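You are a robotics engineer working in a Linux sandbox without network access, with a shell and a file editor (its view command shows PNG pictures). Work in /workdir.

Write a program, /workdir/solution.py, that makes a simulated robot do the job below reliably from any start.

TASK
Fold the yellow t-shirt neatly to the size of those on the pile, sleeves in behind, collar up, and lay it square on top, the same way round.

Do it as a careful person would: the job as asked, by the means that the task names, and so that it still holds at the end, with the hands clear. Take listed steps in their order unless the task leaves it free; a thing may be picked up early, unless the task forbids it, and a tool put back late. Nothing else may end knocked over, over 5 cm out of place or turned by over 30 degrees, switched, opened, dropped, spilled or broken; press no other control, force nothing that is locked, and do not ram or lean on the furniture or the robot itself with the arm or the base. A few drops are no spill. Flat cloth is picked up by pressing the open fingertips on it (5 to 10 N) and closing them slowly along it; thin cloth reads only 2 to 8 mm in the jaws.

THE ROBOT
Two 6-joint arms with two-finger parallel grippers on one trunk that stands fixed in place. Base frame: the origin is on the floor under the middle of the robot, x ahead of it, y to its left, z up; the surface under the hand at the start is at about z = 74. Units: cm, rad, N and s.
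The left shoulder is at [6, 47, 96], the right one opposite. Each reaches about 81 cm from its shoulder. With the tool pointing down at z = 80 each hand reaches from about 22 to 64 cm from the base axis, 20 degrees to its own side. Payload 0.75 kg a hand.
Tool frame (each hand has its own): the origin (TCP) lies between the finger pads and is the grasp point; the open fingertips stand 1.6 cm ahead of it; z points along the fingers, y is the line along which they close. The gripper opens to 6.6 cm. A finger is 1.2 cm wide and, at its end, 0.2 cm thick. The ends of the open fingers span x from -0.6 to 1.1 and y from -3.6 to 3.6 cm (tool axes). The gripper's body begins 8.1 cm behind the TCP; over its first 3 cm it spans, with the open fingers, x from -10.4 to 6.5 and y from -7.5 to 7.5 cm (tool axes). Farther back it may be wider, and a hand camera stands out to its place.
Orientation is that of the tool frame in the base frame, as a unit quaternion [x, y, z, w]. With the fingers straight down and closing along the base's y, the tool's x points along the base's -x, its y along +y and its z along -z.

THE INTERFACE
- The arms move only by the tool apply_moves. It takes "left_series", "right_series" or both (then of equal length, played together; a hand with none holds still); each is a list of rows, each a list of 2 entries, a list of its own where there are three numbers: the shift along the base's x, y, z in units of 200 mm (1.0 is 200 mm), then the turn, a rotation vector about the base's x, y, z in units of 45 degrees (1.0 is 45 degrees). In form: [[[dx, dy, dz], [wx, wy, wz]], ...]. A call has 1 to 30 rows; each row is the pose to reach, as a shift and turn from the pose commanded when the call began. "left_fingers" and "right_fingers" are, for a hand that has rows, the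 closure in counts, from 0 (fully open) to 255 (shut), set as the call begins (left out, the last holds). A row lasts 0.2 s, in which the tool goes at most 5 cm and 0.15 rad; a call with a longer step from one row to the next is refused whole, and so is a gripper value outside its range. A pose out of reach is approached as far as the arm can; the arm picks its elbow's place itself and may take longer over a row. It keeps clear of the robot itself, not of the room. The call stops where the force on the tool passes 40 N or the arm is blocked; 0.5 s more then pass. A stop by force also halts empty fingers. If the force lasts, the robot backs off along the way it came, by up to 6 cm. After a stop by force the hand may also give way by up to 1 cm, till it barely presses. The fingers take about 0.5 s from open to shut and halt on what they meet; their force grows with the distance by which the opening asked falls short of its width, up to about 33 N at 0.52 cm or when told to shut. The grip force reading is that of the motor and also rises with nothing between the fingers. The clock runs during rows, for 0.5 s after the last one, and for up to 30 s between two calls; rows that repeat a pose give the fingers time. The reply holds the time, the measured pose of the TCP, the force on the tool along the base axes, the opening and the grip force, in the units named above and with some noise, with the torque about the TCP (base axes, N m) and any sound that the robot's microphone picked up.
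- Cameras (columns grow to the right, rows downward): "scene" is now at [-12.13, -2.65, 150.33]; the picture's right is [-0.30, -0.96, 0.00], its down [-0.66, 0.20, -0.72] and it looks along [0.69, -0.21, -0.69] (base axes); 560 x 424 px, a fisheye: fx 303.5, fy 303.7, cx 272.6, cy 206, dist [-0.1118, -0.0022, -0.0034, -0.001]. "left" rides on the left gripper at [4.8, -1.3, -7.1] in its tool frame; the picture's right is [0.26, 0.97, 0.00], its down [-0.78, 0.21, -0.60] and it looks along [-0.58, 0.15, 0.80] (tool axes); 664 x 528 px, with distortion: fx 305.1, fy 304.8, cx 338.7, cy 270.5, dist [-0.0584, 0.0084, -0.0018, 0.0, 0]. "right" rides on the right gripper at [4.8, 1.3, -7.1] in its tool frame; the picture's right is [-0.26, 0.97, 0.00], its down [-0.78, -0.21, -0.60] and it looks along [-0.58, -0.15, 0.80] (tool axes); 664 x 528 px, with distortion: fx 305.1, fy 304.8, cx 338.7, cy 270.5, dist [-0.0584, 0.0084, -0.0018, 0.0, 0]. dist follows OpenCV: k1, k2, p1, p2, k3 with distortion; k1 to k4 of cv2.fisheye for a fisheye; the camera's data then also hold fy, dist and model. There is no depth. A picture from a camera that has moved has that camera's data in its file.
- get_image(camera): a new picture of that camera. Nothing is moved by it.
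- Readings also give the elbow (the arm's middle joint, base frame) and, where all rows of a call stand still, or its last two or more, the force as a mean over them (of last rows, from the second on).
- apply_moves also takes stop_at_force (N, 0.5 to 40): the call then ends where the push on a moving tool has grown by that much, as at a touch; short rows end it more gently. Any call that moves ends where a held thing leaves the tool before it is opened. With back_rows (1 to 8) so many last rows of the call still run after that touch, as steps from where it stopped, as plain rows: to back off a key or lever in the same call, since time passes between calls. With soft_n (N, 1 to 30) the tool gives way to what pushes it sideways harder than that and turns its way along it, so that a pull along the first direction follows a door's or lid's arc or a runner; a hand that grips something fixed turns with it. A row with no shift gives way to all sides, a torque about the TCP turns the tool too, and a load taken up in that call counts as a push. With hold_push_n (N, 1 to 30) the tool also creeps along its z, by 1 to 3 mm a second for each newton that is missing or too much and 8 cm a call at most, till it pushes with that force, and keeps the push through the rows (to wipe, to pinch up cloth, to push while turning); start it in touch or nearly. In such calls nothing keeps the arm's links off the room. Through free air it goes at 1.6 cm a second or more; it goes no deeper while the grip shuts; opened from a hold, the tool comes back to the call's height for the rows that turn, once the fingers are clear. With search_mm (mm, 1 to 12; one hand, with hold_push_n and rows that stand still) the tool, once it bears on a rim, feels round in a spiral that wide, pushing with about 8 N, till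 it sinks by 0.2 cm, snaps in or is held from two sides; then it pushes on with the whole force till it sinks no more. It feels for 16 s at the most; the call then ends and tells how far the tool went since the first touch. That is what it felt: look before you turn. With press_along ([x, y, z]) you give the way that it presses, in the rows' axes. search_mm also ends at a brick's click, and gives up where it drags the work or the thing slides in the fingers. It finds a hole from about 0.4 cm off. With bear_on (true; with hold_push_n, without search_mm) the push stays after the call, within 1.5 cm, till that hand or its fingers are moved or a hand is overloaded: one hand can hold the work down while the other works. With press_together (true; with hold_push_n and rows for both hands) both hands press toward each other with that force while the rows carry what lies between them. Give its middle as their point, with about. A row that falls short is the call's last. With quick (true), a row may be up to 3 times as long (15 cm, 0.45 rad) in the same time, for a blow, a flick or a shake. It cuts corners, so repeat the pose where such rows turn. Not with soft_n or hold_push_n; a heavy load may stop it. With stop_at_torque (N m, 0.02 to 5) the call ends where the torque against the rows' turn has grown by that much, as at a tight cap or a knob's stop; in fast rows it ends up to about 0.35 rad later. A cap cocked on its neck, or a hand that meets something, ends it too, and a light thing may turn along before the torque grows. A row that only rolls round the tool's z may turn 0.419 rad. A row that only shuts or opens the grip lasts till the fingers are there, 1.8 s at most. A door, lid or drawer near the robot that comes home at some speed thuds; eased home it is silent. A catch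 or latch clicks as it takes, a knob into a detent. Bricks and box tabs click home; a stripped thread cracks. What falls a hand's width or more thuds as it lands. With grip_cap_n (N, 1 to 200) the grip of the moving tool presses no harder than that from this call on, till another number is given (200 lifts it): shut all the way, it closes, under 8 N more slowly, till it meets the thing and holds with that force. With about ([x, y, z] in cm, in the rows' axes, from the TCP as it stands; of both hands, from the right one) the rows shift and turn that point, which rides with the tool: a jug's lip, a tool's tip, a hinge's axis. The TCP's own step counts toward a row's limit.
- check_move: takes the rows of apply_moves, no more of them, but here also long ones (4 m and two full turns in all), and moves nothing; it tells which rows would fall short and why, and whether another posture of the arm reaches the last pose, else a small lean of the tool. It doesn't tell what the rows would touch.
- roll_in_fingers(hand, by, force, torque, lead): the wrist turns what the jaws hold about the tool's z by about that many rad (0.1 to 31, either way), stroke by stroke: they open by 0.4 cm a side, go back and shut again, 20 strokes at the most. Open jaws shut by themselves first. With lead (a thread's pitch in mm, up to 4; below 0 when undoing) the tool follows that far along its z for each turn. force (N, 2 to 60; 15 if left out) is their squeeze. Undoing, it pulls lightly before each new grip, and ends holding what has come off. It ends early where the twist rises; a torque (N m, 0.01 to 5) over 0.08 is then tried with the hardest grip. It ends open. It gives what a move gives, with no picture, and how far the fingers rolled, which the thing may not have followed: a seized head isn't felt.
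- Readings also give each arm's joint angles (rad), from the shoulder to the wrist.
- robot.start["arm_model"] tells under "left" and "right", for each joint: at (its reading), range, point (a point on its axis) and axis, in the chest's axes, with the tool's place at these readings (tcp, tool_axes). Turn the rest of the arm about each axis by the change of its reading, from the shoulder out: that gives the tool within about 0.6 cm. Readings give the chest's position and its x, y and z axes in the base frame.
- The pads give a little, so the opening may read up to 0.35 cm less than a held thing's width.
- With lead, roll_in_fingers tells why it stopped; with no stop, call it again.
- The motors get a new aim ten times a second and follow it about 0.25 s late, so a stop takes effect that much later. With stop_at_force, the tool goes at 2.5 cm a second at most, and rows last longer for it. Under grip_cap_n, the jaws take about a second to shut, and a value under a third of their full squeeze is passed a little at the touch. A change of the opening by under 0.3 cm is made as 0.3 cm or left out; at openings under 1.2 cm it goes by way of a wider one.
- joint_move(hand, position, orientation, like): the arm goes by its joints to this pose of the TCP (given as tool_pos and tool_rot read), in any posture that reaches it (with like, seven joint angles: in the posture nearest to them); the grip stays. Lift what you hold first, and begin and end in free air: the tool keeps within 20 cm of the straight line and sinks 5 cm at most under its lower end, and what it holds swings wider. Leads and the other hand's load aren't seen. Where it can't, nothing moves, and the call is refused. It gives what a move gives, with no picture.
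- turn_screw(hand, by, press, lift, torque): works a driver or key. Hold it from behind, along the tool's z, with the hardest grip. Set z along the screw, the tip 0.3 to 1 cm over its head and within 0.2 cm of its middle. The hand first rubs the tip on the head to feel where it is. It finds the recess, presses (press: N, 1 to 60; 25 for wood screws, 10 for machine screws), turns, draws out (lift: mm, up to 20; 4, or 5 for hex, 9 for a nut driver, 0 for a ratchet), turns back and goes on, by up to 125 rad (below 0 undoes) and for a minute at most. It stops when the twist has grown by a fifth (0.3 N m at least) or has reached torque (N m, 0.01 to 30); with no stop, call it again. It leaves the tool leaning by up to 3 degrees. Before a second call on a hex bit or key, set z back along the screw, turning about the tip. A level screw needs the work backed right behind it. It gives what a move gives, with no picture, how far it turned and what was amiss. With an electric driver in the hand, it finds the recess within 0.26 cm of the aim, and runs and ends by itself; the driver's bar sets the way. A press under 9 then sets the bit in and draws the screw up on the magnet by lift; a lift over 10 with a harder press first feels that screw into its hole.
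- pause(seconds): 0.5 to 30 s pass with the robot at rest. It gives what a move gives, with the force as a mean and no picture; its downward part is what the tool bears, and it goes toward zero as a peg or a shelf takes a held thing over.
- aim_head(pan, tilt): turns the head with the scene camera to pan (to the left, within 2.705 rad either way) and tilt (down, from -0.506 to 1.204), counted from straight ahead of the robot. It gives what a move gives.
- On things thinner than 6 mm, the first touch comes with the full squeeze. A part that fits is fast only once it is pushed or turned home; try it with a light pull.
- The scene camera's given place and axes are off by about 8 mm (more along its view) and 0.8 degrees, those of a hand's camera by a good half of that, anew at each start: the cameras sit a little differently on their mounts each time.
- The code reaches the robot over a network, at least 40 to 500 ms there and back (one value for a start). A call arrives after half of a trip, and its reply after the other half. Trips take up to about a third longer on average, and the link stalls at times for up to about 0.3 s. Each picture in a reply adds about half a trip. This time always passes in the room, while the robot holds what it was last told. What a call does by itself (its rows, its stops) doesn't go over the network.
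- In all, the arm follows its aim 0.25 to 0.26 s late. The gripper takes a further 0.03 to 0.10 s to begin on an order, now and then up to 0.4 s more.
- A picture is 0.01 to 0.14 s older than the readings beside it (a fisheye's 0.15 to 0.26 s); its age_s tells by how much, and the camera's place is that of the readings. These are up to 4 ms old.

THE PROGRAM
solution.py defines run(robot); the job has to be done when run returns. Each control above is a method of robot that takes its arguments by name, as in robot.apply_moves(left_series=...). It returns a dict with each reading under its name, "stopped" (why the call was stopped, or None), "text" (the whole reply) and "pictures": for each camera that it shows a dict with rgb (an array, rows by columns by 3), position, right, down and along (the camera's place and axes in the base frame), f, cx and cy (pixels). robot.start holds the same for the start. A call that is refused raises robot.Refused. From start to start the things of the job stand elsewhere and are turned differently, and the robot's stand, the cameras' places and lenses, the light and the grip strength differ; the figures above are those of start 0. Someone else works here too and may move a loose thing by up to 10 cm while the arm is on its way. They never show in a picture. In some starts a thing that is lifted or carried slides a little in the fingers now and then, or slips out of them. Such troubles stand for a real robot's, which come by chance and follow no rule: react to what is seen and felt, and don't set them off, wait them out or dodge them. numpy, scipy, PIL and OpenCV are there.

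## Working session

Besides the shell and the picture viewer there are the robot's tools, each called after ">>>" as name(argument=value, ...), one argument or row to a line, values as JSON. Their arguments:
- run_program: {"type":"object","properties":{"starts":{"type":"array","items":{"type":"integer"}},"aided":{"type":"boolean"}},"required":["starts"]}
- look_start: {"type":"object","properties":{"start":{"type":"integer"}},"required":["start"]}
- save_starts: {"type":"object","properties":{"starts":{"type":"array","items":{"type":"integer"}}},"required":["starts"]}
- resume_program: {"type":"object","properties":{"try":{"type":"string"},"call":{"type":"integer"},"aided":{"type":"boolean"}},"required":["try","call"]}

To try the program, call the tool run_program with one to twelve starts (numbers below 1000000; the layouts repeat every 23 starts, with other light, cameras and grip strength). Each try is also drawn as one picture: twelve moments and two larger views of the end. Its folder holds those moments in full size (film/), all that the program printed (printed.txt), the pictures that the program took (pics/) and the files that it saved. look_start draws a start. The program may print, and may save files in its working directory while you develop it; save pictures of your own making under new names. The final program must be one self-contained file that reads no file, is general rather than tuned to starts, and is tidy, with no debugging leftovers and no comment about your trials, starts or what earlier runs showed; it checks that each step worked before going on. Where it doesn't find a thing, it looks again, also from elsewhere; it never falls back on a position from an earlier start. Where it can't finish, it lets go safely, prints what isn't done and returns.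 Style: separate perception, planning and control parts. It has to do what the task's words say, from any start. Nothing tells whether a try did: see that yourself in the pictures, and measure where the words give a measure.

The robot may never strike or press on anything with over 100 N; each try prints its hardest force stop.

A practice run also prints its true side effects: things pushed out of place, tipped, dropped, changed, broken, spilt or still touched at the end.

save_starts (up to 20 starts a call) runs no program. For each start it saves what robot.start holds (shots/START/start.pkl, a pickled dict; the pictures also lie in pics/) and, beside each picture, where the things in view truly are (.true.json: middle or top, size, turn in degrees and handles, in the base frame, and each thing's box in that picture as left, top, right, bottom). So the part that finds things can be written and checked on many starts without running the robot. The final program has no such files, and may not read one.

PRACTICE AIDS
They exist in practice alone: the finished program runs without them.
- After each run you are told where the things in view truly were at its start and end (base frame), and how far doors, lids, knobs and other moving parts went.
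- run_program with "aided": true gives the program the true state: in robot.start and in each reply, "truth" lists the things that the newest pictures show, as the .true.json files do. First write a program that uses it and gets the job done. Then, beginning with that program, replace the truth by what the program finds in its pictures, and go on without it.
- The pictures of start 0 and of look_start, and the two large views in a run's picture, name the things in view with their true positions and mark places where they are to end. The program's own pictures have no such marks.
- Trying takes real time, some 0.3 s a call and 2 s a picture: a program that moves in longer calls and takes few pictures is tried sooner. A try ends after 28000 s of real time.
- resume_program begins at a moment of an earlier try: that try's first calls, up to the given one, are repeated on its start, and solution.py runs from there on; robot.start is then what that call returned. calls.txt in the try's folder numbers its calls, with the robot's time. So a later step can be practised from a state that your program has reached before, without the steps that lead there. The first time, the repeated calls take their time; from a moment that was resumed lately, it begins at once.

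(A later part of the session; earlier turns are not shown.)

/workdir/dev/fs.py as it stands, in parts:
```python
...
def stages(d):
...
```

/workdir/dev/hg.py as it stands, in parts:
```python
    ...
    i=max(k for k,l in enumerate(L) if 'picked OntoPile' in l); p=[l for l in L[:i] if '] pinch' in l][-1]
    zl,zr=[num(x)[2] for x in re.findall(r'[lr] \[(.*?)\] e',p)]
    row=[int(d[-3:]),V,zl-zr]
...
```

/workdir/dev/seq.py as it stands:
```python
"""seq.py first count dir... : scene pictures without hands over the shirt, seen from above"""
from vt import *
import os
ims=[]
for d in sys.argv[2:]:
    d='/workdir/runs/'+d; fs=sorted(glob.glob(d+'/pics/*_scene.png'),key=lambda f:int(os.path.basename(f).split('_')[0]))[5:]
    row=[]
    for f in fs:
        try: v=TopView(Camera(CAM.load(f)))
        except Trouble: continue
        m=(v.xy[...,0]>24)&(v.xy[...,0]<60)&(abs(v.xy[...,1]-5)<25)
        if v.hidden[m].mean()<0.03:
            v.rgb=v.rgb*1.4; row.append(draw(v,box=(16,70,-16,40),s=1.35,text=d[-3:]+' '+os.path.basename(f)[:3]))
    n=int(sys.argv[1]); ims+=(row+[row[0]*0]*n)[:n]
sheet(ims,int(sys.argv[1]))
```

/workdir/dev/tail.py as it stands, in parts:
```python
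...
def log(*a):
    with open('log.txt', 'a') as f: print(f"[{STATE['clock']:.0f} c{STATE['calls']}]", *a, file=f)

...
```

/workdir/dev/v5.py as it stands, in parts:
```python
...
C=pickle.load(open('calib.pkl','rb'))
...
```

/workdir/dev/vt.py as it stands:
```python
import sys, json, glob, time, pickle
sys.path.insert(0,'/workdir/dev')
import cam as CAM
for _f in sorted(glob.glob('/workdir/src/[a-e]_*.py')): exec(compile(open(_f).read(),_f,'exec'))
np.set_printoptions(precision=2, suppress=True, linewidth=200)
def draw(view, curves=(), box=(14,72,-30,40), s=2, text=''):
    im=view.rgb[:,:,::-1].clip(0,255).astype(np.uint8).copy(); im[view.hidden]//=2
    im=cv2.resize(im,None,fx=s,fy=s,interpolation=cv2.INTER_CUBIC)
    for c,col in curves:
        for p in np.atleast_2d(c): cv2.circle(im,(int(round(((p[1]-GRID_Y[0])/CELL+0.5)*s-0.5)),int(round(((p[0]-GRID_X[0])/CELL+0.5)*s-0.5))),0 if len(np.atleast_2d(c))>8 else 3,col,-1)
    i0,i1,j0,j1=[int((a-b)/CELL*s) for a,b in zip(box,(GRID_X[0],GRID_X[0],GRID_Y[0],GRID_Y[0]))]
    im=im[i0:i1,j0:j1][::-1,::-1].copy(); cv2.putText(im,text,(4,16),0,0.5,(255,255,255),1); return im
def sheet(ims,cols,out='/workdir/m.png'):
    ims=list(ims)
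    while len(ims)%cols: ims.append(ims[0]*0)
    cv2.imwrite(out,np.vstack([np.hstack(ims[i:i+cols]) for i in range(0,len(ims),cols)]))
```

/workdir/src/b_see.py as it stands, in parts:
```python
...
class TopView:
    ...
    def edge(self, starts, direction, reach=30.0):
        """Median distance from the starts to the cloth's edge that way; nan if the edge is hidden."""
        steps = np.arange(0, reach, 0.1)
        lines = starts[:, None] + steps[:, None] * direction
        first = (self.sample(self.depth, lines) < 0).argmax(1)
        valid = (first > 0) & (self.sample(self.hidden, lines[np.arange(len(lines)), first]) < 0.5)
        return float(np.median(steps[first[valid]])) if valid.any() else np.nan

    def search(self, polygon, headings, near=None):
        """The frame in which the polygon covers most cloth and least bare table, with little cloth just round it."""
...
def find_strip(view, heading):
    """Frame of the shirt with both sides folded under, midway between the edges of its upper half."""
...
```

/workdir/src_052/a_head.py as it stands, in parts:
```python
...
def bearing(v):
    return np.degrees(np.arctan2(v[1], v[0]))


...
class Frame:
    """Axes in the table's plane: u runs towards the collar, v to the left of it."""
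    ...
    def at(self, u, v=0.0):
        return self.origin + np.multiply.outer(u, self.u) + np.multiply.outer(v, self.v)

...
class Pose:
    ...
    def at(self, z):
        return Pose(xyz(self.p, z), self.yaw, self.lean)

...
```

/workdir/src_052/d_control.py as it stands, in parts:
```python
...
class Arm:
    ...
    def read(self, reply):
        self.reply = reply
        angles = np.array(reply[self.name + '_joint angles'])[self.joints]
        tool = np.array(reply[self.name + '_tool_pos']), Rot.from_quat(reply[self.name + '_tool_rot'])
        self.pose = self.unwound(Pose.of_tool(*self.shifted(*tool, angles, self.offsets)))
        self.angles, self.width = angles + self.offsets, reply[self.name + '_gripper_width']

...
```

>>> run_program(
  starts=[540,541,542,543,544,545,546,547,548,549,550,559],
  aided=true,
)

```text
start 540: the program ran to its end; ended at 222 s after 128 calls; force stops 0; side effects: none; picture: runs/053_start540/film.png
truly, at the start (base frame, cm): yellow t-shirt middle [40.0, 14.1, 74.2], its own corners (two of the hem, then the upper outer ends) [[18.9, -0.1, 74.2], [20.1, 29.9, 74.3], [51.0, 36.7, 74.3], [49.2, -9.3, 74.3]], the middle of its top edge [58.0, 13.4, 74.2], 100% lying open; folded yellow t-shirt middle [31.2, -26.0, 77.0], turned -78.0 degrees; folded yellow t-shirt middle [31.9, -26.2, 75.0], turned -81.0 degrees
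truly, at the end (base frame, cm): yellow t-shirt middle [33.1, -27.8, 79.4], its own corners (two of the hem, then the upper outer ends) [[39.3, -22.3, 78.6], [40.2, -31.8, 78.9], [39.8, -23.5, 78.9], [37.9, -28.6, 78.6]], the middle of its top edge [43.6, -26.5, 78.0], 29% lying open; folded yellow t-shirt middle [33.4, -27.0, 77.0], turned -79.0 degrees; folded yellow t-shirt middle [34.0, -25.8, 75.0], turned -80.0 degrees

start 541: the program ran to its end; ended at 224 s after 138 calls; force stops 0; side effects: none; picture: runs/053_start541/film.png
truly, at the start (base frame, cm): yellow t-shirt middle [45.6, -11.0, 74.2], its own corners (two of the hem, then the upper outer ends) [[25.1, -26.1, 74.2], [25.1, 4.1, 74.3], [55.7, 12.0, 74.3], [55.7, -34.0, 74.3]], the middle of its top edge [63.6, -11.0, 74.2], 100% lying open; folded yellow t-shirt middle [35.1, -45.9, 77.0], turned -90.0 degrees; folded yellow t-shirt middle [35.7, -46.5, 75.0], turned -93.0 degrees
truly, at the end (base frame, cm): yellow t-shirt middle [34.4, -44.9, 79.6], its own corners (two of the hem, then the upper outer ends) [[40.0, -40.4, 78.5], [40.9, -49.5, 78.4], [40.3, -42.4, 80.3], [39.8, -45.3, 78.4]], the middle of its top edge [45.1, -44.0, 78.2], 29% lying open; folded yellow t-shirt middle [35.2, -45.0, 77.0], turned -88.0 degrees; folded yellow t-shirt middle [36.2, -43.9, 75.0], turned -89.0 degrees

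start 542: the program ran to its end; ended at 231 s after 118 calls; force stops 0; side effects: none; picture: runs/053_start542/film.png
truly, at the start (base frame, cm): yellow t-shirt middle [40.6, 9.0, 74.2], its own corners (two of the hem, then the upper outer ends) [[20.1, -6.1, 74.2], [20.1, 24.1, 74.3], [50.7, 32.0, 74.3], [50.7, -14.0, 74.3]], the middle of its top edge [58.6, 9.0, 74.2], 100% lying open; folded yellow t-shirt middle [39.4, -27.5, 77.0], turned -100.0 degrees; folded yellow t-shirt middle [39.7, -28.3, 75.0], turned -103.0 degrees
truly, at the end (base frame, cm): yellow t-shirt middle [38.1, -29.0, 79.5], its own corners (two of the hem, then the upper outer ends) [[45.1, -28.9, 78.5], [40.6, -38.6, 79.4], [46.1, -27.7, 78.9], [42.5, -32.0, 78.5]], the middle of its top edge [49.0, -31.2, 77.8], 31% lying open; folded yellow t-shirt middle [38.8, -29.0, 77.0], turned -105.0 degrees; folded yellow t-shirt middle [39.4, -28.3, 75.0], turned -102.0 degrees

start 543: the program ran to its end; ended at 251 s after 137 calls; force stops 0; side effects: none; picture: runs/053_start543/film.png
truly, at the start (base frame, cm): yellow t-shirt middle [43.6, 1.4, 74.2], its own corners (two of the hem, then the upper outer ends) [[23.4, -14.1, 74.2], [22.8, 16.0, 74.2], [53.2, 24.6, 74.3], [54.2, -21.4, 74.3]], the middle of its top edge [61.6, 1.8, 74.2], 100% lying open; folded yellow t-shirt middle [37.9, -38.7, 77.0], turned -100.0 degrees; folded yellow t-shirt middle [38.2, -39.5, 75.0], turned -103.0 degrees
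truly, at the end (base frame, cm): yellow t-shirt middle [36.1, -38.2, 79.6], its own corners (two of the hem, then the upper outer ends) [[42.7, -35.9, 78.6], [40.5, -44.9, 79.4], [43.4, -35.7, 79.3], [40.8, -41.1, 78.5]], the middle of its top edge [46.4, -39.6, 78.3], 30% lying open; folded yellow t-shirt middle [36.9, -38.2, 77.0], turned -97.0 degrees; folded yellow t-shirt middle [37.8, -37.4, 75.0], turned -96.0 degrees

start 544: the program ran to its end; ended at 237 s after 135 calls; force stops 0; side effects: none; picture: runs/053_start544/film.png
truly, at the start (base frame, cm): yellow t-shirt middle [40.6, -1.0, 74.2], its own corners (two of the hem, then the upper outer ends) [[20.1, -16.1, 74.2], [20.1, 14.1, 74.3], [50.7, 22.0, 74.3], [50.7, -24.0, 74.3]], the middle of its top edge [58.6, -1.0, 74.2], 100% lying open; folded yellow t-shirt middle [34.6, -37.1, 77.0], turned -109.0 degrees; folded yellow t-shirt middle [34.6, -38.0, 75.0], turned -111.0 degrees
truly, at the end (base frame, cm): yellow t-shirt middle [32.7, -37.0, 79.4], its own corners (two of the hem, then the upper outer ends) [[40.4, -36.4, 79.1], [37.4, -43.4, 79.0], [40.7, -35.7, 79.7], [36.4, -41.0, 78.6]], the middle of its top edge [42.7, -39.1, 78.3], 28% lying open; folded yellow t-shirt middle [33.8, -37.3, 77.0], turned -104.0 degrees; folded yellow t-shirt middle [34.3, -36.7, 75.0], turned -104.0 degrees

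start 545: the program ran to its end; ended at 218 s after 137 calls; force stops 0; side effects: none; picture: runs/053_start545/film.png
truly, at the start (base frame, cm): yellow t-shirt middle [40.6, -1.0, 74.2], its own corners (two of the hem, then the upper outer ends) [[20.1, -16.1, 74.2], [20.1, 14.1, 74.3], [50.7, 22.0, 74.3], [50.7, -24.0, 74.3]], the middle of its top edge [58.6, -1.0, 74.2], 100% lying open; folded yellow t-shirt middle [37.6, -36.7, 77.0], turned -94.0 degrees; folded yellow t-shirt middle [38.1, -37.4, 75.0], turned -97.0 degrees
truly, at the end (base frame, cm): yellow t-shirt middle [38.0, -36.6, 79.4], its own corners (two of the hem, then the upper outer ends) [[44.4, -31.4, 78.7], [42.6, -39.5, 79.5], [46.6, -34.1, 78.2], [43.5, -37.2, 78.2]], the middle of its top edge [48.7, -37.9, 77.6], 30% lying open; folded yellow t-shirt middle [38.4, -36.4, 77.0], turned -90.0 degrees; folded yellow t-shirt middle [39.2, -35.7, 75.0], turned -90.0 degrees

start 546: the program ran to its end; ended at 221 s after 136 calls; force stops 0; side effects: none; picture: runs/053_start546/film.png
truly, at the start (base frame, cm): yellow t-shirt middle [40.6, 4.0, 74.2], its own corners (two of the hem, then the upper outer ends) [[20.1, -11.1, 74.2], [20.1, 19.1, 74.3], [50.7, 27.0, 74.3], [50.7, -19.0, 74.3]], the middle of its top edge [58.6, 4.0, 74.2], 100% lying open; folded yellow t-shirt middle [31.8, -30.3, 77.0], turned -96.0 degrees; folded yellow t-shirt middle [32.2, -31.0, 75.0], turned -99.0 degrees
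truly, at the end (base frame, cm): yellow t-shirt middle [31.5, -30.8, 79.5], its own corners (two of the hem, then the upper outer ends) [[38.3, -27.8, 78.5], [37.7, -35.4, 78.5], [38.5, -30.0, 79.1], [38.8, -31.5, 78.2]], the middle of its top edge [41.8, -32.9, 78.2], 30% lying open; folded yellow t-shirt middle [32.2, -30.8, 77.0], turned -96.0 degrees; folded yellow t-shirt middle [33.1, -29.8, 75.0], turned -94.0 degrees

start 547: the program ran to its end; ended at 217 s after 127 calls; force stops 0; side effects: none; picture: runs/053_start547/film.png
truly, at the start (base frame, cm): yellow t-shirt middle [45.6, -6.0, 74.2], its own corners (two of the hem, then the upper outer ends) [[25.1, -21.1, 74.2], [25.1, 9.1, 74.3], [55.7, 17.0, 74.3], [55.7, -29.0, 74.3]], the middle of its top edge [63.6, -6.0, 74.2], 100% lying open; folded yellow t-shirt middle [42.5, -41.5, 77.0], turned -76.0 degrees; folded yellow t-shirt middle [43.2, -41.6, 75.0], turned -79.0 degrees
truly, at the end (base frame, cm): yellow t-shirt middle [41.7, -40.9, 79.6], its own corners (two of the hem, then the upper outer ends) [[47.7, -33.8, 78.4], [47.3, -44.2, 79.4], [47.0, -36.0, 79.7], [47.1, -40.9, 78.2]], the middle of its top edge [52.1, -39.2, 78.0], 29% lying open; folded yellow t-shirt middle [42.0, -40.8, 77.0], turned -74.0 degrees; folded yellow t-shirt middle [42.3, -39.6, 75.0], turned -74.0 degrees

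start 548: the program ran to its end; ended at 246 s after 128 calls; force stops 0; side effects: none; picture: runs/053_start548/film.png
truly, at the start (base frame, cm): yellow t-shirt middle [46.6, -4.7, 74.2], its own corners (two of the hem, then the upper outer ends) [[25.0, -18.3, 74.2], [27.2, 11.8, 74.2], [58.3, 17.5, 74.3], [55.0, -28.4, 74.3]], the middle of its top edge [64.5, -6.1, 74.2], 100% lying open; folded yellow t-shirt middle [35.5, -45.0, 77.0], turned -96.0 degrees; folded yellow t-shirt middle [35.9, -45.7, 75.0], turned -99.0 degrees
truly, at the end (base frame, cm): yellow t-shirt middle [33.1, -44.4, 79.4], its own corners (two of the hem, then the upper outer ends) [[40.3, -39.8, 78.4], [39.1, -51.4, 78.6], [40.0, -38.8, 79.8], [39.4, -48.6, 78.7]], the middle of its top edge [43.8, -44.0, 78.0], 29% lying open; folded yellow t-shirt middle [33.8, -44.7, 77.0], turned -91.0 degrees; folded yellow t-shirt middle [34.3, -43.8, 75.0], turned -90.0 degrees

start 549: the program ran to its end; ended at 225 s after 131 calls; force stops 0; side effects: none; picture: runs/053_start549/film.png
truly, at the start (base frame, cm): yellow t-shirt middle [45.6, -11.0, 74.2], its own corners (two of the hem, then the upper outer ends) [[25.1, -26.1, 74.2], [25.1, 4.1, 74.3], [55.7, 12.0, 74.3], [55.7, -34.0, 74.3]], the middle of its top edge [63.6, -11.0, 74.2], 100% lying open; folded yellow t-shirt middle [46.9, -47.7, 77.0], turned -92.0 degrees; folded yellow t-shirt middle [47.4, -48.4, 75.0], turned -94.0 degrees
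truly, at the end (base frame, cm): yellow t-shirt middle [46.7, -48.3, 79.5], its own corners (two of the hem, then the upper outer ends) [[53.4, -45.5, 78.5], [52.9, -52.9, 78.9], [54.5, -45.8, 79.2], [52.1, -51.8, 78.7]], the middle of its top edge [56.9, -48.2, 78.2], 28% lying open; folded yellow t-shirt middle [47.1, -47.7, 77.0], turned -90.0 degrees; folded yellow t-shirt middle [47.7, -46.9, 75.0], turned -90.0 degrees

start 550: the program ran to its end; ended at 190 s after 112 calls; force stops 0; side effects: none; picture: runs/053_start550/film.png
truly, at the start (base frame, cm): yellow t-shirt middle [45.6, 4.0, 74.2], its own corners (two of the hem, then the upper outer ends) [[25.1, -11.1, 74.2], [25.1, 19.1, 74.3], [55.7, 27.0, 74.3], [55.7, -19.0, 74.3]], the middle of its top edge [63.6, 4.0, 74.2], 100% lying open; folded yellow t-shirt middle [35.4, -27.4, 77.0], turned -100.0 degrees; folded yellow t-shirt middle [35.7, -28.2, 75.0], turned -103.0 degrees
truly, at the end (base frame, cm): yellow t-shirt middle [33.4, -28.7, 79.5], its own corners (two of the hem, then the upper outer ends) [[39.7, -23.4, 78.7], [40.8, -33.9, 79.1], [39.9, -26.4, 79.2], [39.4, -29.0, 78.4]], the middle of its top edge [44.0, -31.1, 78.2], 30% lying open; folded yellow t-shirt middle [34.6, -29.4, 77.0], turned -95.0 degrees; folded yellow t-shirt middle [35.6, -28.5, 75.0], turned -94.0 degrees

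start 559: the program ran to its end; ended at 267 s after 160 calls; force stops 0; side effects: none; picture: runs/053_start559/film.png
truly, at the start (base frame, cm): yellow t-shirt middle [40.6, -1.0, 74.2], its own corners (two of the hem, then the upper outer ends) [[20.1, -16.1, 74.2], [20.1, 14.1, 74.3], [50.7, 22.0, 74.3], [50.7, -24.0, 74.3]], the middle of its top edge [58.6, -1.0, 74.2], 100% lying open; folded yellow t-shirt middle [28.9, -31.0, 77.0], turned -90.0 degrees; folded yellow t-shirt middle [29.5, -31.7, 75.0], turned -93.0 degrees
truly, at the end (base frame, cm): yellow t-shirt middle [30.4, -31.9, 79.4], its own corners (two of the hem, then the upper outer ends) [[37.2, -27.4, 78.5], [34.8, -39.3, 78.9], [38.5, -30.2, 78.5], [37.2, -33.5, 78.2]], the middle of its top edge [41.3, -32.2, 77.7], 30% lying open; folded yellow t-shirt middle [30.9, -31.6, 77.0], turned -96.0 degrees; folded yellow t-shirt middle [32.1, -30.4, 75.0], turned -96.0 degrees
```

```bash
cd /workdir; T=END M=1 python dev/t12.py 053; python dev/cu.py 053; for d in runs/053_*; do echo $d $(grep -E "STOP|flat False|smooth False|spread" $d/log.txt | cut -c1-60 | tr '\n' ';'); cat $d/printed.txt; done
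```

```text
053 V start far near  farc nearc neckv necku nearu  sL    sR   hemL  hemR  hemu   top
  0 540  19.6  13.3  -0.9   0.1  -1.5  10.1  -9.4   2.9  -0.5   3.5  -6.0   6.2  82.1
  0 541  17.5  15.1  -0.3  -0.4   0.7   9.9  -9.3   3.0  -3.5   4.4  -4.7   5.2  81.8
  0 542  19.0  15.6   0.5   0.2   0.5  10.4  -9.2   5.5  -0.5   1.7  -8.8   5.2  81.9
  0 543  18.4  14.9   0.4   0.4  -0.2   9.6  -9.8   3.4  -2.7   3.0  -6.2   5.0  81.9
  0 544  17.1  13.8  -0.0   0.7   0.4   9.1  -9.6   1.8  -0.5   2.5  -5.0   5.6  82.1
  0 545  19.5  13.0  -0.8  -0.1  -1.5  10.3  -9.9   2.8   0.8   5.0  -3.1   5.1  82.1
  0 546  20.6  14.7  -0.1  -0.1  -1.1   9.8  -9.4   2.7  -0.4   3.6  -4.0   5.9  82.0
  0 547  17.9  15.0  -0.5   0.3  -1.2  10.1  -8.9   3.8  -0.8   5.2  -4.7   5.8  82.1
  0 548  15.7  12.9   1.2  -0.5   0.9  10.0 -10.0   1.3  -1.0   5.0  -6.6   5.9  82.2
  0 549  16.8  13.6  -0.6  -0.1  -0.5   9.8  -9.8  -0.6  -1.7   2.2  -5.2   6.0  81.8
  0 550  16.3  14.0  -1.2   0.0  -0.9   9.5  -9.7   2.1  -3.9   6.4  -3.9   5.6  82.1
  0 559  19.4  13.5  -0.1  -0.5   0.5  10.4  -9.6   2.3   0.6   4.8  -7.3   5.2  82.2
med  0   18.1  13.9  -0.2  -0.0  -0.3   9.9  -9.6   2.8  -0.7   4.0  -5.1   5.6  82.1
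runs/053_start540
runs/053_start541 [40 c24] smooth False;
runs/053_start542
runs/053_start543
runs/053_start544
runs/053_start545
runs/053_start546 [54 c34] smooth False;
runs/053_start547
runs/053_start548
runs/053_start549 [218 c125] STOP right hand : row 13 (row 13: joint 5 at its ;[220 c127] STOP right hand : row 2 (row 2: joint 5 at its en;
runs/053_start550 [97 c54] spread ['left'];
runs/053_start559
```

View /workdir/m.png

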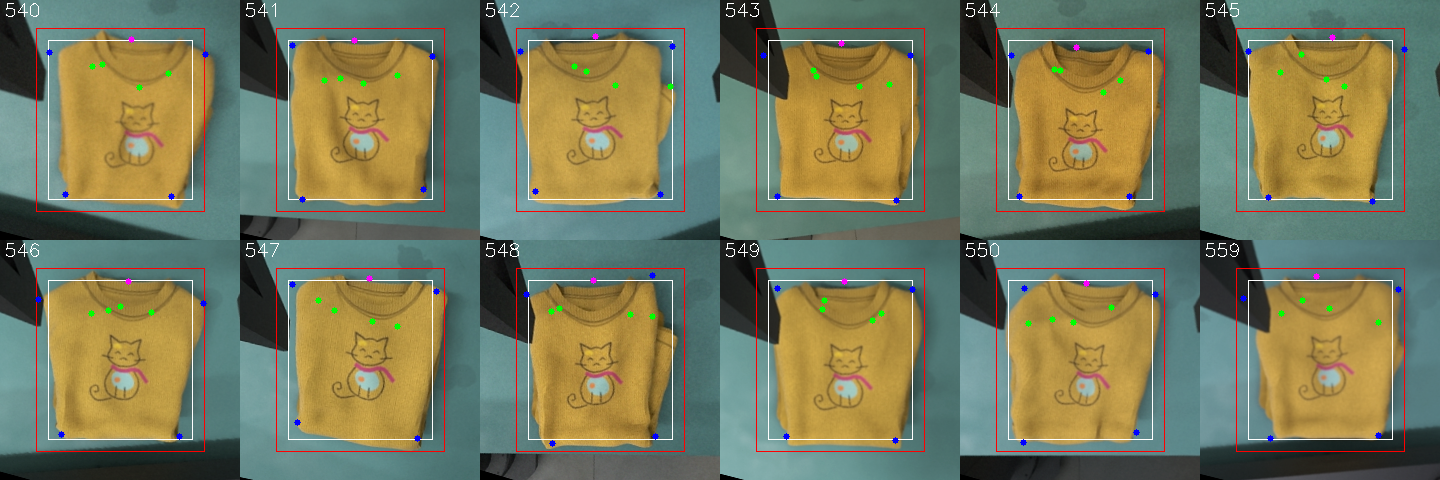

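```bash
cd /workdir; python dev/seq.py 5 053_start548 053_start542 053_start546 053_start550; sed -n '/picked FirstSide/,/push way/p' runs/053_start548/log.txt | cut -c1-200; grep -h stroke runs/053_start*/log.txt | python -c "
import sys,re,numpy as np
F=np.array([list(map(float,re.search(r'F \[(.*?)\]',l)[1].split())) for l in sys.stdin]); n=np.linalg.norm(F,axis=1)
print(len(n),np.percentile(n,[50,90,99,100]))"; grep stroke runs/053_start*/log.txt | python -c "
import sys,re,numpy as np
L=list(sys.stdin)
for i,l in enumerate(L):
    if np.linalg.norm(list(map(float,re.search(r'F \[(.*?)\]',l)[1].split())))>20: print(''.join(x[14:] for x in L[i-2:i+2]))"
```

```text
[67 c33] picked FirstSide True 0.44 0.34
[88 c42] laid True l [56.3 23.5 74.9] e[-0.2  0.  -0.4] y-163 l1 w0.44 | r [28.2 14.7 75.3] e[ 0.2 -0.1 -0.1] y17 l20 w0.32
[88 c43] flat True
[99 c48] shirt (62.8,18.0,13) share 0.54 neck err [-1.   1.4] top 77.7 hem [-38.    2.5 -38.6 -13.3]
[99 c48] tips [ -8.  -21.8  -8.4  -4.8]
[99 c48] collar (62.5,19.1,12) neck err [-0.8  0.2]
[99 c48] corner [-38.6 -13.4]
[99 c48] droop 0.17
[109 c52] pinch l [59.9  9.8 75.1] e[0. 0. 0.] y13 l38 w0.56 | r [29.6  5.3 74.2] e[0. 0. 0.] y193 l6 w0.62
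[111 c53] picked SecondSide True 0.48 0.36
[119 c57] laid True l [59.7 10.6 75.7] e[ 0.   0.4 -0.2] y13 l38 w0.48 | r [29.4  5.1 74.6] e[-0.1 -0.3 -0.3] y193 l6 w0.36
[126 c61] shirt (63.2,18.1,13) share 0.52 neck err [-0.9 -0.9] top 77.0 hem [-38.6   1.3 -38.2  -0.9]
[126 c61] tips [-6.9  2.6 -8.6 -8.6]
[126 c61] collar (62.7,16.3,10) neck err [-0.1  0.8]
[126 c61] pile (35.0,-44.4,-6) true [ 0.6 -0.5  0.2] true [ 1.  -1.2 -2.8]
[126 c61] push way 90 len 22.8 drift 1 turn 17 aside -1.4 side [9.1 0. ]
312 [ 5.08919279  8.61727609 19.10772636 24.41700227]
548/log.txt:[151 c75]   stroke [ 34.1 -41.2  75.3] e [0.5 0.  0.5] F [-0.8  0.6 -4.2] M [  1. -16.   2.] lean [0.5 0.4]
548/log.txt:[152 c76]   stroke [ 33.9 -39.2  75.4] e [0.7 0.  0.6] F [1.  0.9 1.5] M [ 0. 17. -2.] lean [1.3 0. ]
548/log.txt:[153 c77]   stroke [ 32.7 -36.4  75. ] e [ 0.3 -0.3  0.2] F [ -1.3 -11.5  21.5] M [-1. 14. 11.] lean [0.2 0.1]
548/log.txt:[155 c78]   stroke [ 31.  -32.4  75.2] e [-0.6  0.5 -0.1] F [-3.2 -3.3  1.8] M [ 11. -10.  -2.] lean [-0.4  0.1]

548/log.txt:[153 c77]   stroke [ 32.7 -36.4  75. ] e [ 0.3 -0.3  0.2] F [ -1.3 -11.5  21.5] M [-1. 14. 11.] lean [0.2 0.1]
548/log.txt:[155 c78]   stroke [ 31.  -32.4  75.2] e [-0.6  0.5 -0.1] F [-3.2 -3.3  1.8] M [ 11. -10.  -2.] lean [-0.4  0.1]
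548/log.txt:[156 c79]   stroke [ 31.4 -30.   75. ] e [ 0.3 -0.4 -0.3] F [-4.  -9.3 18.1] M [ -3. -80. -24.] lean [-0.2 -0.3]
548/log.txt:[158 c80]   stroke [ 30.1 -32.   82.9] e [-0.8  0.1 -0.4] F [-0.4  0.4 -4. ] M [ 11. -12.   1.] lean [-0.6 -0.1]
```

View /workdir/m.png

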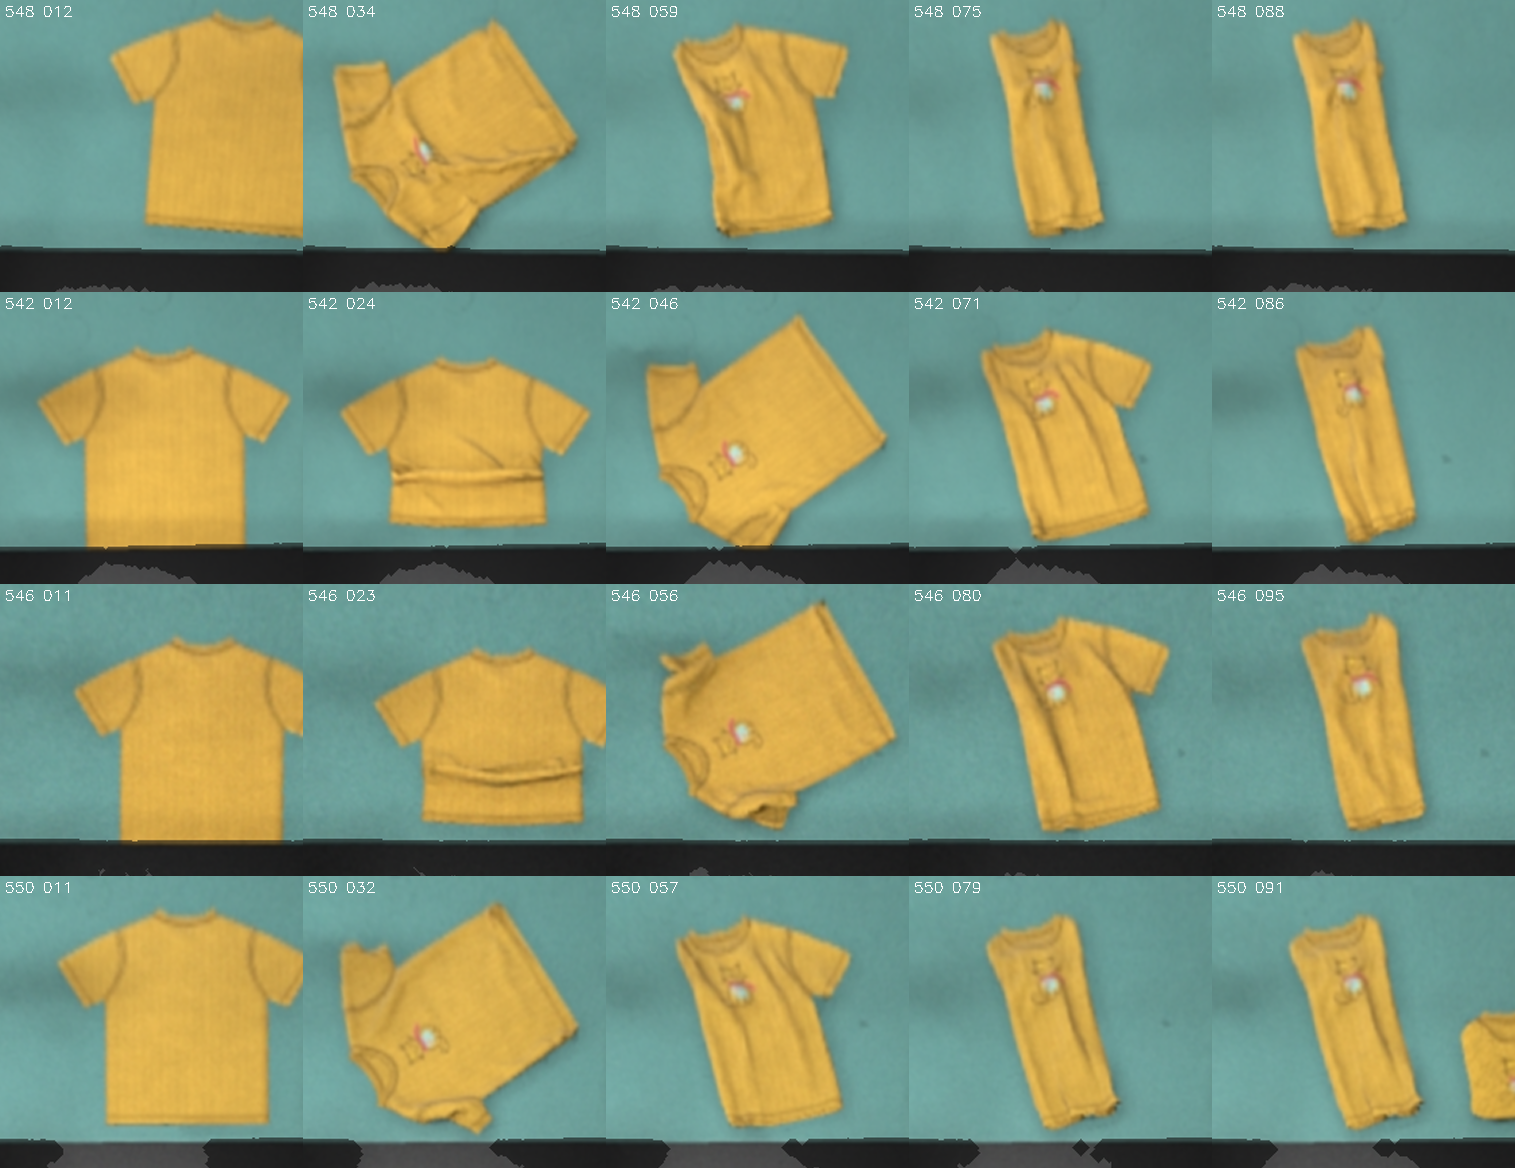

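```bash
cd /workdir; grep -n TAUT dev/*.py src_0*/c_plan.py | cut -c1-200 | head -30; cat dev/fs.py
```

```text
dev/edge.py:3:    INSIDE, TILT, LEAN, TAUT, LEFT_PITCH = 1.6, 9, 35, 0.3, -15
dev/edge.py:20:        aside = {h: self.middle.local(grips[h].p[:2])[1] + self.TAUT * SIDE[h] for h in HANDS}
dev/w3.py:3:    return dict(HEM_INSET=(2.4, 4.8)[v % 2], TAUT=(0.5, 1.3)[v // 2 % 2], HALF_FOLD_GRIP=(4.6, 5.4)[v // 4 % 2],
dev/x2.py:3:    INSIDE, TILT, LEAN, TAUT, LEFT_PITCH = 1.6, 9, 35, 0.3, -15
dev/x2.py:20:        aside = {h: self.middle.local(grips[h].p[:2])[1] + self.TAUT * SIDE[h] for h in HANDS}
src_028/c_plan.py:102:    TAUT = 0.4
src_028/c_plan.py:112:        crease, span = Frame(grips['left'].p[:2], bearing(line) % 360), np.linalg.norm(line) + self.TAUT
src_032/c_plan.py:100:    TAUT = 0.4
src_032/c_plan.py:110:        crease, span = Frame(grips['left'].p[:2], bearing(line) % 360), np.linalg.norm(line) + self.TAUT
src_034/c_plan.py:101:    TAUT = 0.4
src_034/c_plan.py:111:        crease, span = Frame(grips['left'].p[:2], bearing(line) % 360), np.linalg.norm(line) + self.TAUT
src_034/c_plan.py:147:    BITE, TILT, LEAN, TAUT = 1.6, 9, 35, 0.3
src_034/c_plan.py:161:        aside = {h: self.middle.local(grips[h].p[:2])[1] + self.TAUT * SIDE[h] for h in HANDS}
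src_036/c_plan.py:101:    TAUT = 0.4
src_036/c_plan.py:111:        crease, span = Frame(grips['left'].p[:2], bearing(line) % 360), np.linalg.norm(line) + self.TAUT
src_037/c_plan.py:95:    TAUT, CREASE = 0.4, 8.6
src_037/c_plan.py:105:        crease, span = Frame(grips['left'].p[:2], bearing(line) % 360), np.linalg.norm(line) + self.TAUT
src_041/c_plan.py:96:    TAUT, CREASE = 0.4, 8.6
src_041/c_plan.py:106:        crease, span = Frame(grips['left'].p[:2], bearing(line) % 360), np.linalg.norm(line) + self.TAUT
src_048/c_plan.py:96:    TAUT, CREASE, laying = 0.4, 8.6, 5
src_048/c_plan.py:107:        crease, span = Frame(grips['left'].p[:2], bearing(line) % 360), np.linalg.norm(line) + self.TAUT
src_049/c_plan.py:96:    TAUT, laying = 0.4, 3
src_049/c_plan.py:106:        crease, span = Frame(grips['left'].p[:2], bearing(line) % 360), np.linalg.norm(line) + self.TAUT
src_052/c_plan.py:96:    TAUT, laying = 0.4, 3
src_052/c_plan.py:106:        crease, span = Frame(grips['left'].p[:2], bearing(line) % 360), np.linalg.norm(line) + self.TAUT
"""fs.py runs : pictures held / after the first side in clean or dev runs"""
from vt import *
import os
def stages(d):
    fs=sorted(glob.glob(d+'/pics/*_scene.png'),key=lambda f:int(os.path.basename(f).split('_')[0]))[5:]
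    c=np.load(d+'/corr.npy') if os.path.exists(d+'/corr.npy') else np.zeros(6)
    V=[]
    for f in fs:
        try: V.append(TopView(Camera(CAM.load(f),c)))
        except Trouble: pass
    free=lambda v:v.hidden[(v.xy[...,0]>24)&(v.xy[...,0]<60)&(abs(v.xy[...,1]-5)<25)].mean()<0.03
    box=lambda v,x0,x1,y0,y1:v.cloth[(v.xy[...,0]>x0)&(v.xy[...,0]<x1)&(v.xy[...,1]>y0)&(v.xy[...,1]<y1)].mean()
    k=[i for i,v in enumerate(V) if free(v) and box(v,52,58,17,22)>0.7 and box(v,30,45,23,33)<0.1 and v.cloth[v.xy[...,1]>-14].sum()*CELL**2<1050]
    one=k[0]; strip=[i for i in k if box(V[i],52,58,-3,2)<0.1][0]
    return V[one-1],V[one],V[strip]
if __name__=='__main__':
  ims=[]
  for r in sys.argv[1:]:
    for d in sorted(glob.glob(f'/workdir/runs/{r}_start*')):
        try: held,one,strip=stages(d)
        except Exception as e: print(d,e); continue
        f=find_face_up(one,15,(1,)); w=[sum(one.edge(f.at(u+np.linspace(-1,1,5)),s*f.v) for s in (1,-1)) for u in (-35,-28,-21,-10)]
        g=find_strip(strip,15); e=np.array([[strip.edge(g.at(u+np.linspace(-1,1,5)),s*g.v) for s in (1,-1)] for u in (-35,-28,-19.3,-12,-5)])
        print(d[-12:],'one',np.round(w,1),'strip w',e.sum(1).round(1),'mid',((e[:,0]-e[:,1])/2).round(1)[:2])
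        held.rgb=held.rgb*1.4; ims.append(draw(held,box=(18,68,-14,30),s=1.1,text=d[-3:]))
  sheet(ims[-24:],8)
```

```bash
cd /workdir; cat > dev/sag.py <<'EOF'
"""sag.py runs : concavity of the first crease against the span"""
from fs import *
import re
num=lambda s:np.array(list(map(float,s.split())))
R=[]; ims=[]
for r in sys.argv[1:]:
    for d in sorted(glob.glob(f'/workdir/runs/{r}_start*')):
        try:
            held,one,strip=stages(d); L=open(d+'/log.txt').read().splitlines()
            i=max(k for k,l in enumerate(L) if 'picked FirstSide' in l); p=[l for l in L[:i] if '] pinch' in l][-1]; q=[l for l in L[i:] if '] laid' in l][0]
            pk=[l for l in L if re.search(r'\] (END|packet|before) ',l)][0]
        except Exception as e: print(d,repr(e)); continue
        P,Q=[[num(x) for x in re.findall(r'[lr] \[(.*?)\] e',z)] for z in (p,q)]; wl,wr=map(float,L[i].split()[-2:])
        f=Frame(Q[1][:2],bearing((Q[0]-Q[1])[:2])); span=np.linalg.norm((Q[0]-Q[1])[:2])
        e=np.array([one.edge(f.at(u+np.linspace(-1,1,5),-6),f.v)-6 for u in (1,8,15,22,29)])
        g=find_strip(strip,15); w=np.array([[strip.edge(g.at(u+np.linspace(-1,1,5)),s*g.v) for s in (1,-1)] for u in (-35,-28,-19.3,-12,-5)]).sum(1)
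        gg=lambda k:num(re.search(k+r' \[(.*?)\]',pk)[1]); C=gg('corners').reshape(4,2)
        R.append([int(r),int(d.split('start')[1]),np.linalg.norm((P[0]-P[1])[:2]),span,wl*10,wr*10,e[2]-(e[0]+e[4])/2,*e,*w,np.ptp(C[C[:,0]>0][:,1]),np.ptp(C[C[:,0]<0][:,1])])
R=np.array(R); R=R[np.argsort(R[:,6])]; np.set_printoptions(precision=1)
print('run start  pinch span  wl   wr  | sag | edge 1 8 15 22 29 | strip -35 -28 -19 -12 -5 | far near')
for x in R: print('%2d %3d '%tuple(x[:2])+' '.join(('| ' if i in(4,5,10,15) else '')+'%5.1f'%y for i,y in enumerate(x[2:])))
print(np.round(np.nanmean(R[:,2:],0),1)); ok=~np.isnan(R).any(1); print(np.round(np.corrcoef(R[ok][:,2:].T)[4],2).tolist())
EOF
cd dev; python sag.py 053 052 048 047
```

```text
/workdir/runs/052_start514 IndexError('list index out of range')
run start  pinch span  wl   wr  | sag | edge 1 8 15 22 29 | strip -35 -28 -19 -12 -5 | far near
53 548  29.1  29.4   4.4   3.4 |  -2.1 |   3.6   1.7   0.6   1.1   1.8 |  14.0  14.3  13.6  13.4  14.4 |  15.7  12.8
52 502  30.1  30.5   4.0   4.8 |  -1.5 |   1.9   0.8   0.3   1.3   1.7 |  15.8  15.9  15.8  16.2  16.9 |  18.7  15.8
53 546  30.5  30.6   4.6   3.4 |  -0.8 |   2.9   2.2   1.5   1.1   1.6 |  15.0  15.4  15.8  15.9  17.6 |  20.8  14.8
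52 533  28.2  28.3   3.8   3.5 |  -0.8 |   2.8   2.1   1.5   0.9   1.7 |  14.8  15.2  15.3  15.2  16.3 |  14.5  14.1
48 417  30.5  30.8   4.1   3.5 |  -0.7 |   1.7   1.4   1.0   1.2   1.7 |  15.6  15.9  15.3  15.3  16.0 |  18.9  14.5
48 416  29.4  29.7   4.3   4.7 |  -0.5 |   2.9   2.3   1.8   1.5   1.8 |  14.0  13.8  14.5  14.9  15.6 |  18.2  14.5
52 532  30.4  30.6   3.5   3.9 |  -0.5 |   2.0   1.7   1.1   0.8   1.3 |  14.8  15.4  15.6  16.0  17.3 |  19.4  14.6
48 415  30.8  31.2   4.3   3.2 |  -0.4 |   2.7   2.5   2.1   2.0   2.3 |  15.6  15.6  15.5  16.3  17.6 |  21.4  14.8
52 516  30.7  31.1   4.3   4.0 |  -0.4 |   2.2   2.1   1.7   1.6   2.0 |  13.8  13.5  14.1  14.1  15.8 |  17.6  13.1
52 534  29.5  30.0   3.9   3.2 |  -0.4 |   3.3   3.0   2.1   1.8   1.6 |  15.3  16.2  16.8  17.0  18.1 |  19.6  16.5
53 559  29.8  30.4   4.4   4.1 |  -0.3 |   2.5   2.2   1.9   1.5   2.0 |  13.6  14.1  14.4  15.1  16.4 |  20.1  13.6
53 542  30.6  30.7   3.6   3.4 |  -0.3 |   2.7   2.7   2.1   1.9   2.1 |  13.6  14.7  15.3  15.2  15.9 |  18.8  15.6
53 544  30.0  30.3   3.5   3.9 |  -0.3 |   2.8   2.7   2.1   1.8   2.0 |  14.8  14.7  14.6  14.7  15.2 |  17.9  13.0
48 420  30.6  31.0   3.9   3.9 |  -0.3 |   3.1   2.8   2.6   2.4   2.7 |  14.9  15.2  14.8  15.1  15.9 |  19.0  15.0
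48 421  29.8  29.9   5.3   4.4 |  -0.3 |   3.2   3.0   2.4   2.1   2.2 |  15.5  15.8  16.3  16.6  18.0 |  18.5  16.0
53 550  30.2  30.7   5.3   3.9 |  -0.2 |   2.2   2.1   1.7   1.2   1.6 |  14.6  15.2  15.3  15.5  17.1 |  18.8  14.0
52 530  30.7  31.1   3.7   4.1 |  -0.2 |   2.1   2.0   2.0   2.0   2.3 |  14.3  14.5  14.7  14.8  16.3 |  18.3  14.3
53 547  30.3  30.8   4.4   3.1 |  -0.2 |   2.6   2.3   2.1   1.7   1.9 |  15.3  15.2  15.2  14.9  15.4 |  18.0  15.0
52 519  29.8  30.0   3.5   3.2 |  -0.1 |   1.9   2.4   1.8   1.5   2.0 |  15.4  16.1  15.8  15.9  17.7 |  18.4  15.0
53 545  30.2  31.1   3.7   3.3 |  -0.1 |   3.1   2.9   2.6   2.2   2.2 |  14.3  15.0  14.9  15.2  16.2 |  19.4  12.9
53 541  29.9  30.2   4.2   4.2 |  -0.0 |   2.6   2.9   2.3   1.9   2.1 |  14.1  14.9  15.9  16.2  16.8 |  17.6  15.1
48 422  30.5  30.6   4.3   4.2 |  -0.0 |   2.2   2.2   2.1   2.0   2.0 |  16.3  16.3  16.0  15.7  15.7 |  18.2  15.6
48 401  30.3  30.8   4.0   3.6 |  -0.0 |   2.4   2.3   2.1   1.8   1.8 |  13.8  14.8  15.8  16.7  18.0 |  20.7  13.6
53 540  29.5  30.1   4.6   4.1 |   0.0 |   2.7   2.6   2.3   1.8   1.9 |  13.7  13.8  14.5  15.6  16.9 |  18.8  13.1
52 531  29.2  30.3   4.7   3.3 |   0.0 |   2.8   2.6   2.3   1.9   1.8 |  14.3  14.5  15.0  14.9  15.4 |  19.6  14.9
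48 419  30.7  30.8   4.7   4.4 |   0.0 |   2.8   2.6   2.2   1.6   1.6 |  14.8  15.3  15.6  15.8  17.3 |  19.8  14.8
52 513  29.2  29.4   3.6   4.0 |   0.0 |   2.6   2.7   2.2   1.8   1.8 |  12.1  14.1  15.2  15.8  17.3 |  17.7  13.8
48 418  30.7  31.1   4.6   4.6 |   0.0 |   2.2   2.7   2.1   1.7   1.9 |  15.6  16.7  16.0  15.6  16.4 |  19.1  16.0
53 543  30.4  30.7   4.4   3.3 |   0.0 |   2.1   2.2   2.1   1.9   2.0 |  15.3  15.2  15.0  15.1  15.4 |  18.4  14.9
48 412  29.9  30.4   4.2   4.2 |   0.1 |   2.1   2.4   1.9   1.4   1.6 |  14.8  15.6  16.0  16.8  17.7 |  18.1  15.9
48 413  30.6  30.9   4.0   4.0 |   0.1 |   2.7   2.7   2.3   1.6   1.7 |  15.5  16.0  16.4  16.9  17.9 |  19.4  16.4
53 549  30.8  31.3   5.3   3.3 |   0.1 |   2.7   2.7   2.4   2.0   1.8 |  13.6  13.7  14.0  14.4  15.4 |  16.7  13.6
52 503  30.0  30.2   3.8   4.8 |   0.2 |   3.3   3.2   2.7   2.2   1.8 |  14.3  15.0  15.4  16.2  17.4 |  19.5  14.8
48 414  29.5  30.1   4.4   3.0 |   0.2 |   2.8   3.0   2.9   2.6   2.5 |  16.9  16.7  16.7  16.4  16.8 |  18.9  16.0
52 517  30.3  30.7   3.7   3.5 |   0.5 |   2.6   2.8   2.7   2.1   1.9 |  14.5  15.2  15.6  16.2  17.4 |  20.1  14.9
[30.1 30.5  4.2  3.8 -0.3  2.6  2.4  2.   1.7  1.9 14.7 15.1 15.3 15.6 16.6 18.7 14.7]
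[0.27, 0.34, 0.04, -0.04, 1.0, -0.11, 0.69, 0.86, 0.6, 0.21, -0.02, 0.09, 0.31, 0.38, 0.29, 0.33, 0.21]
```

```bash
cd /workdir; python - <<'EOF'
import re,glob,numpy as np
num=lambda s:np.array(list(map(float,s.split())))
for d in sorted(glob.glob('runs/053_*')):
    out=[];cur=[]
    for l in open(d+'/log.txt'):
        if 'stroke' in l:
            p,e,F=[num(x) for x in re.findall(r'\[([-\d. ]+)\]',l)[:3]]; cur.append((p,e,F))
        if 'shoved' in l:
            c=cur[1:-1]; out.append('y%.0f felt %.1f z '%(c[0][0][1],c[0][0][2]-c[0][1][2]-0.5)+' '.join('%.1f%s'%(p[2]-74,'!%d'%F[2] if F[2]>6 else '') for p,e,F in c)); cur=[]
    print(d[-3:],' | '.join(out))
EOF
```

```text
540 y-15 felt 74.2 z 0.8 1.0 0.8 | y-42 felt 74.5 z 1.6 1.5 0.7 0.7 1.0 0.8 | y-4 felt 74.1 z 0.2 1.1 1.2 1.0 1.0
541 y-56 felt 74.2 z 1.1 1.0 1.0 1.0 1.0!15 1.0 1.0!17 | y-40 felt 74.2 z 1.1 1.1 0.9!12 1.0!7 | y-9 felt 74.0 z 0.2 1.3 0.8 0.9 0.9 0.8!8 0.9 | y-27 felt 74.2 z 0.6 1.5 1.0 0.9!7
542 y-39 felt 74.3 z 1.2 1.0 0.7!6 0.9 1.1 | y-4 felt 74.2 z 0.6 0.5 1.0 1.2 1.1 0.9
543 y-49 felt 74.2 z 1.0 1.1 0.9 1.0!12 1.0!11 1.0 | y-34 felt 74.2 z 0.8 1.1 1.0 0.9!12 | y-7 felt 74.1 z 0.6 0.4 0.8 0.9 0.9 0.9 | y-20 felt 74.0 z 0.5 0.9 1.0 0.9
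544 y-48 felt 74.4 z 1.5 1.0!6 1.0 1.2 1.3 | y-37 felt 74.3 z 1.2 1.3 0.9!17 0.9!10 | y-10 felt 73.9 z 0.0 1.0 0.7 0.7 0.5 | y-21 felt 74.1 z 0.3 1.2 1.0 0.9
545 y-48 felt 74.2 z 0.7 0.8 1.1 0.9 0.9!13 1.0!7 | y-34 felt 74.2 z 0.5 0.7 1.4 1.2!11 | y-8 felt 74.1 z 0.2 1.0 0.9 0.9 0.9 0.9 | y-20 felt 74.0 z 0.4 1.0 1.1 1.0
546 y-41 felt 74.4 z 1.5 1.0!6 1.2 1.4 1.2 1.2 | y-5 felt 74.0 z 0.2 0.7 0.8 0.9 0.9 | y-14 felt 74.0 z 0.5 0.9 1.0 0.9
547 y-52 felt 74.3 z 0.6 1.3 1.0 1.0 1.0 1.0 | y-41 felt 74.1 z 0.5 1.2 1.0 1.0 | y-13 felt 74.0 z 0.4 1.2 0.8 0.9 0.8 0.7 | y-25 felt 74.0 z 0.3 1.1 1.0 1.0
548 y-56 felt 74.2 z 1.0 1.0 1.1 1.1!10 1.4 0.9 | y-41 felt 74.3 z 1.3 1.4 1.0!21 1.2 1.0!18 | y-10 felt 74.0 z 0.5 0.8 0.9 1.0 1.0 0.9 | y-25 felt 74.2 z 0.6 1.4 1.0 1.0
549 y-58 felt 74.0 z 0.3 0.6 0.9 0.9 0.9 0.9 0.7!7 | y-40 felt 74.0 z 0.4 0.2 0.6 0.9 1.1 | y-9 felt 73.8 z 0.2 0.6 0.6 0.7 0.5 0.4 0.3 | y-26 felt 74.1 z 0.4 1.2 0.9 0.8 0.7
550 y-38 felt 74.2 z 1.5 0.9!9 0.9 1.0 1.1 | y-6 felt 74.2 z 0.5 1.3 1.0 0.9 1.0
559 y-20 felt 74.3 z 1.3 0.9 1.0 1.0 1.0 | y-51 felt 74.5 z 1.6 1.6 0.8!12 1.0!6 1.5 1.7 | y-35 felt 74.5 z 1.7 0.8 0.9 0.9 0.9 | y-28 felt 74.5 z 1.5 1.1 0.9 | y-2 felt 73.8 z -0.2 1.7 0.8 0.7 0.8 0.8 | y-14 felt 74.1 z 0.4 1.1 1.0 1.0
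```

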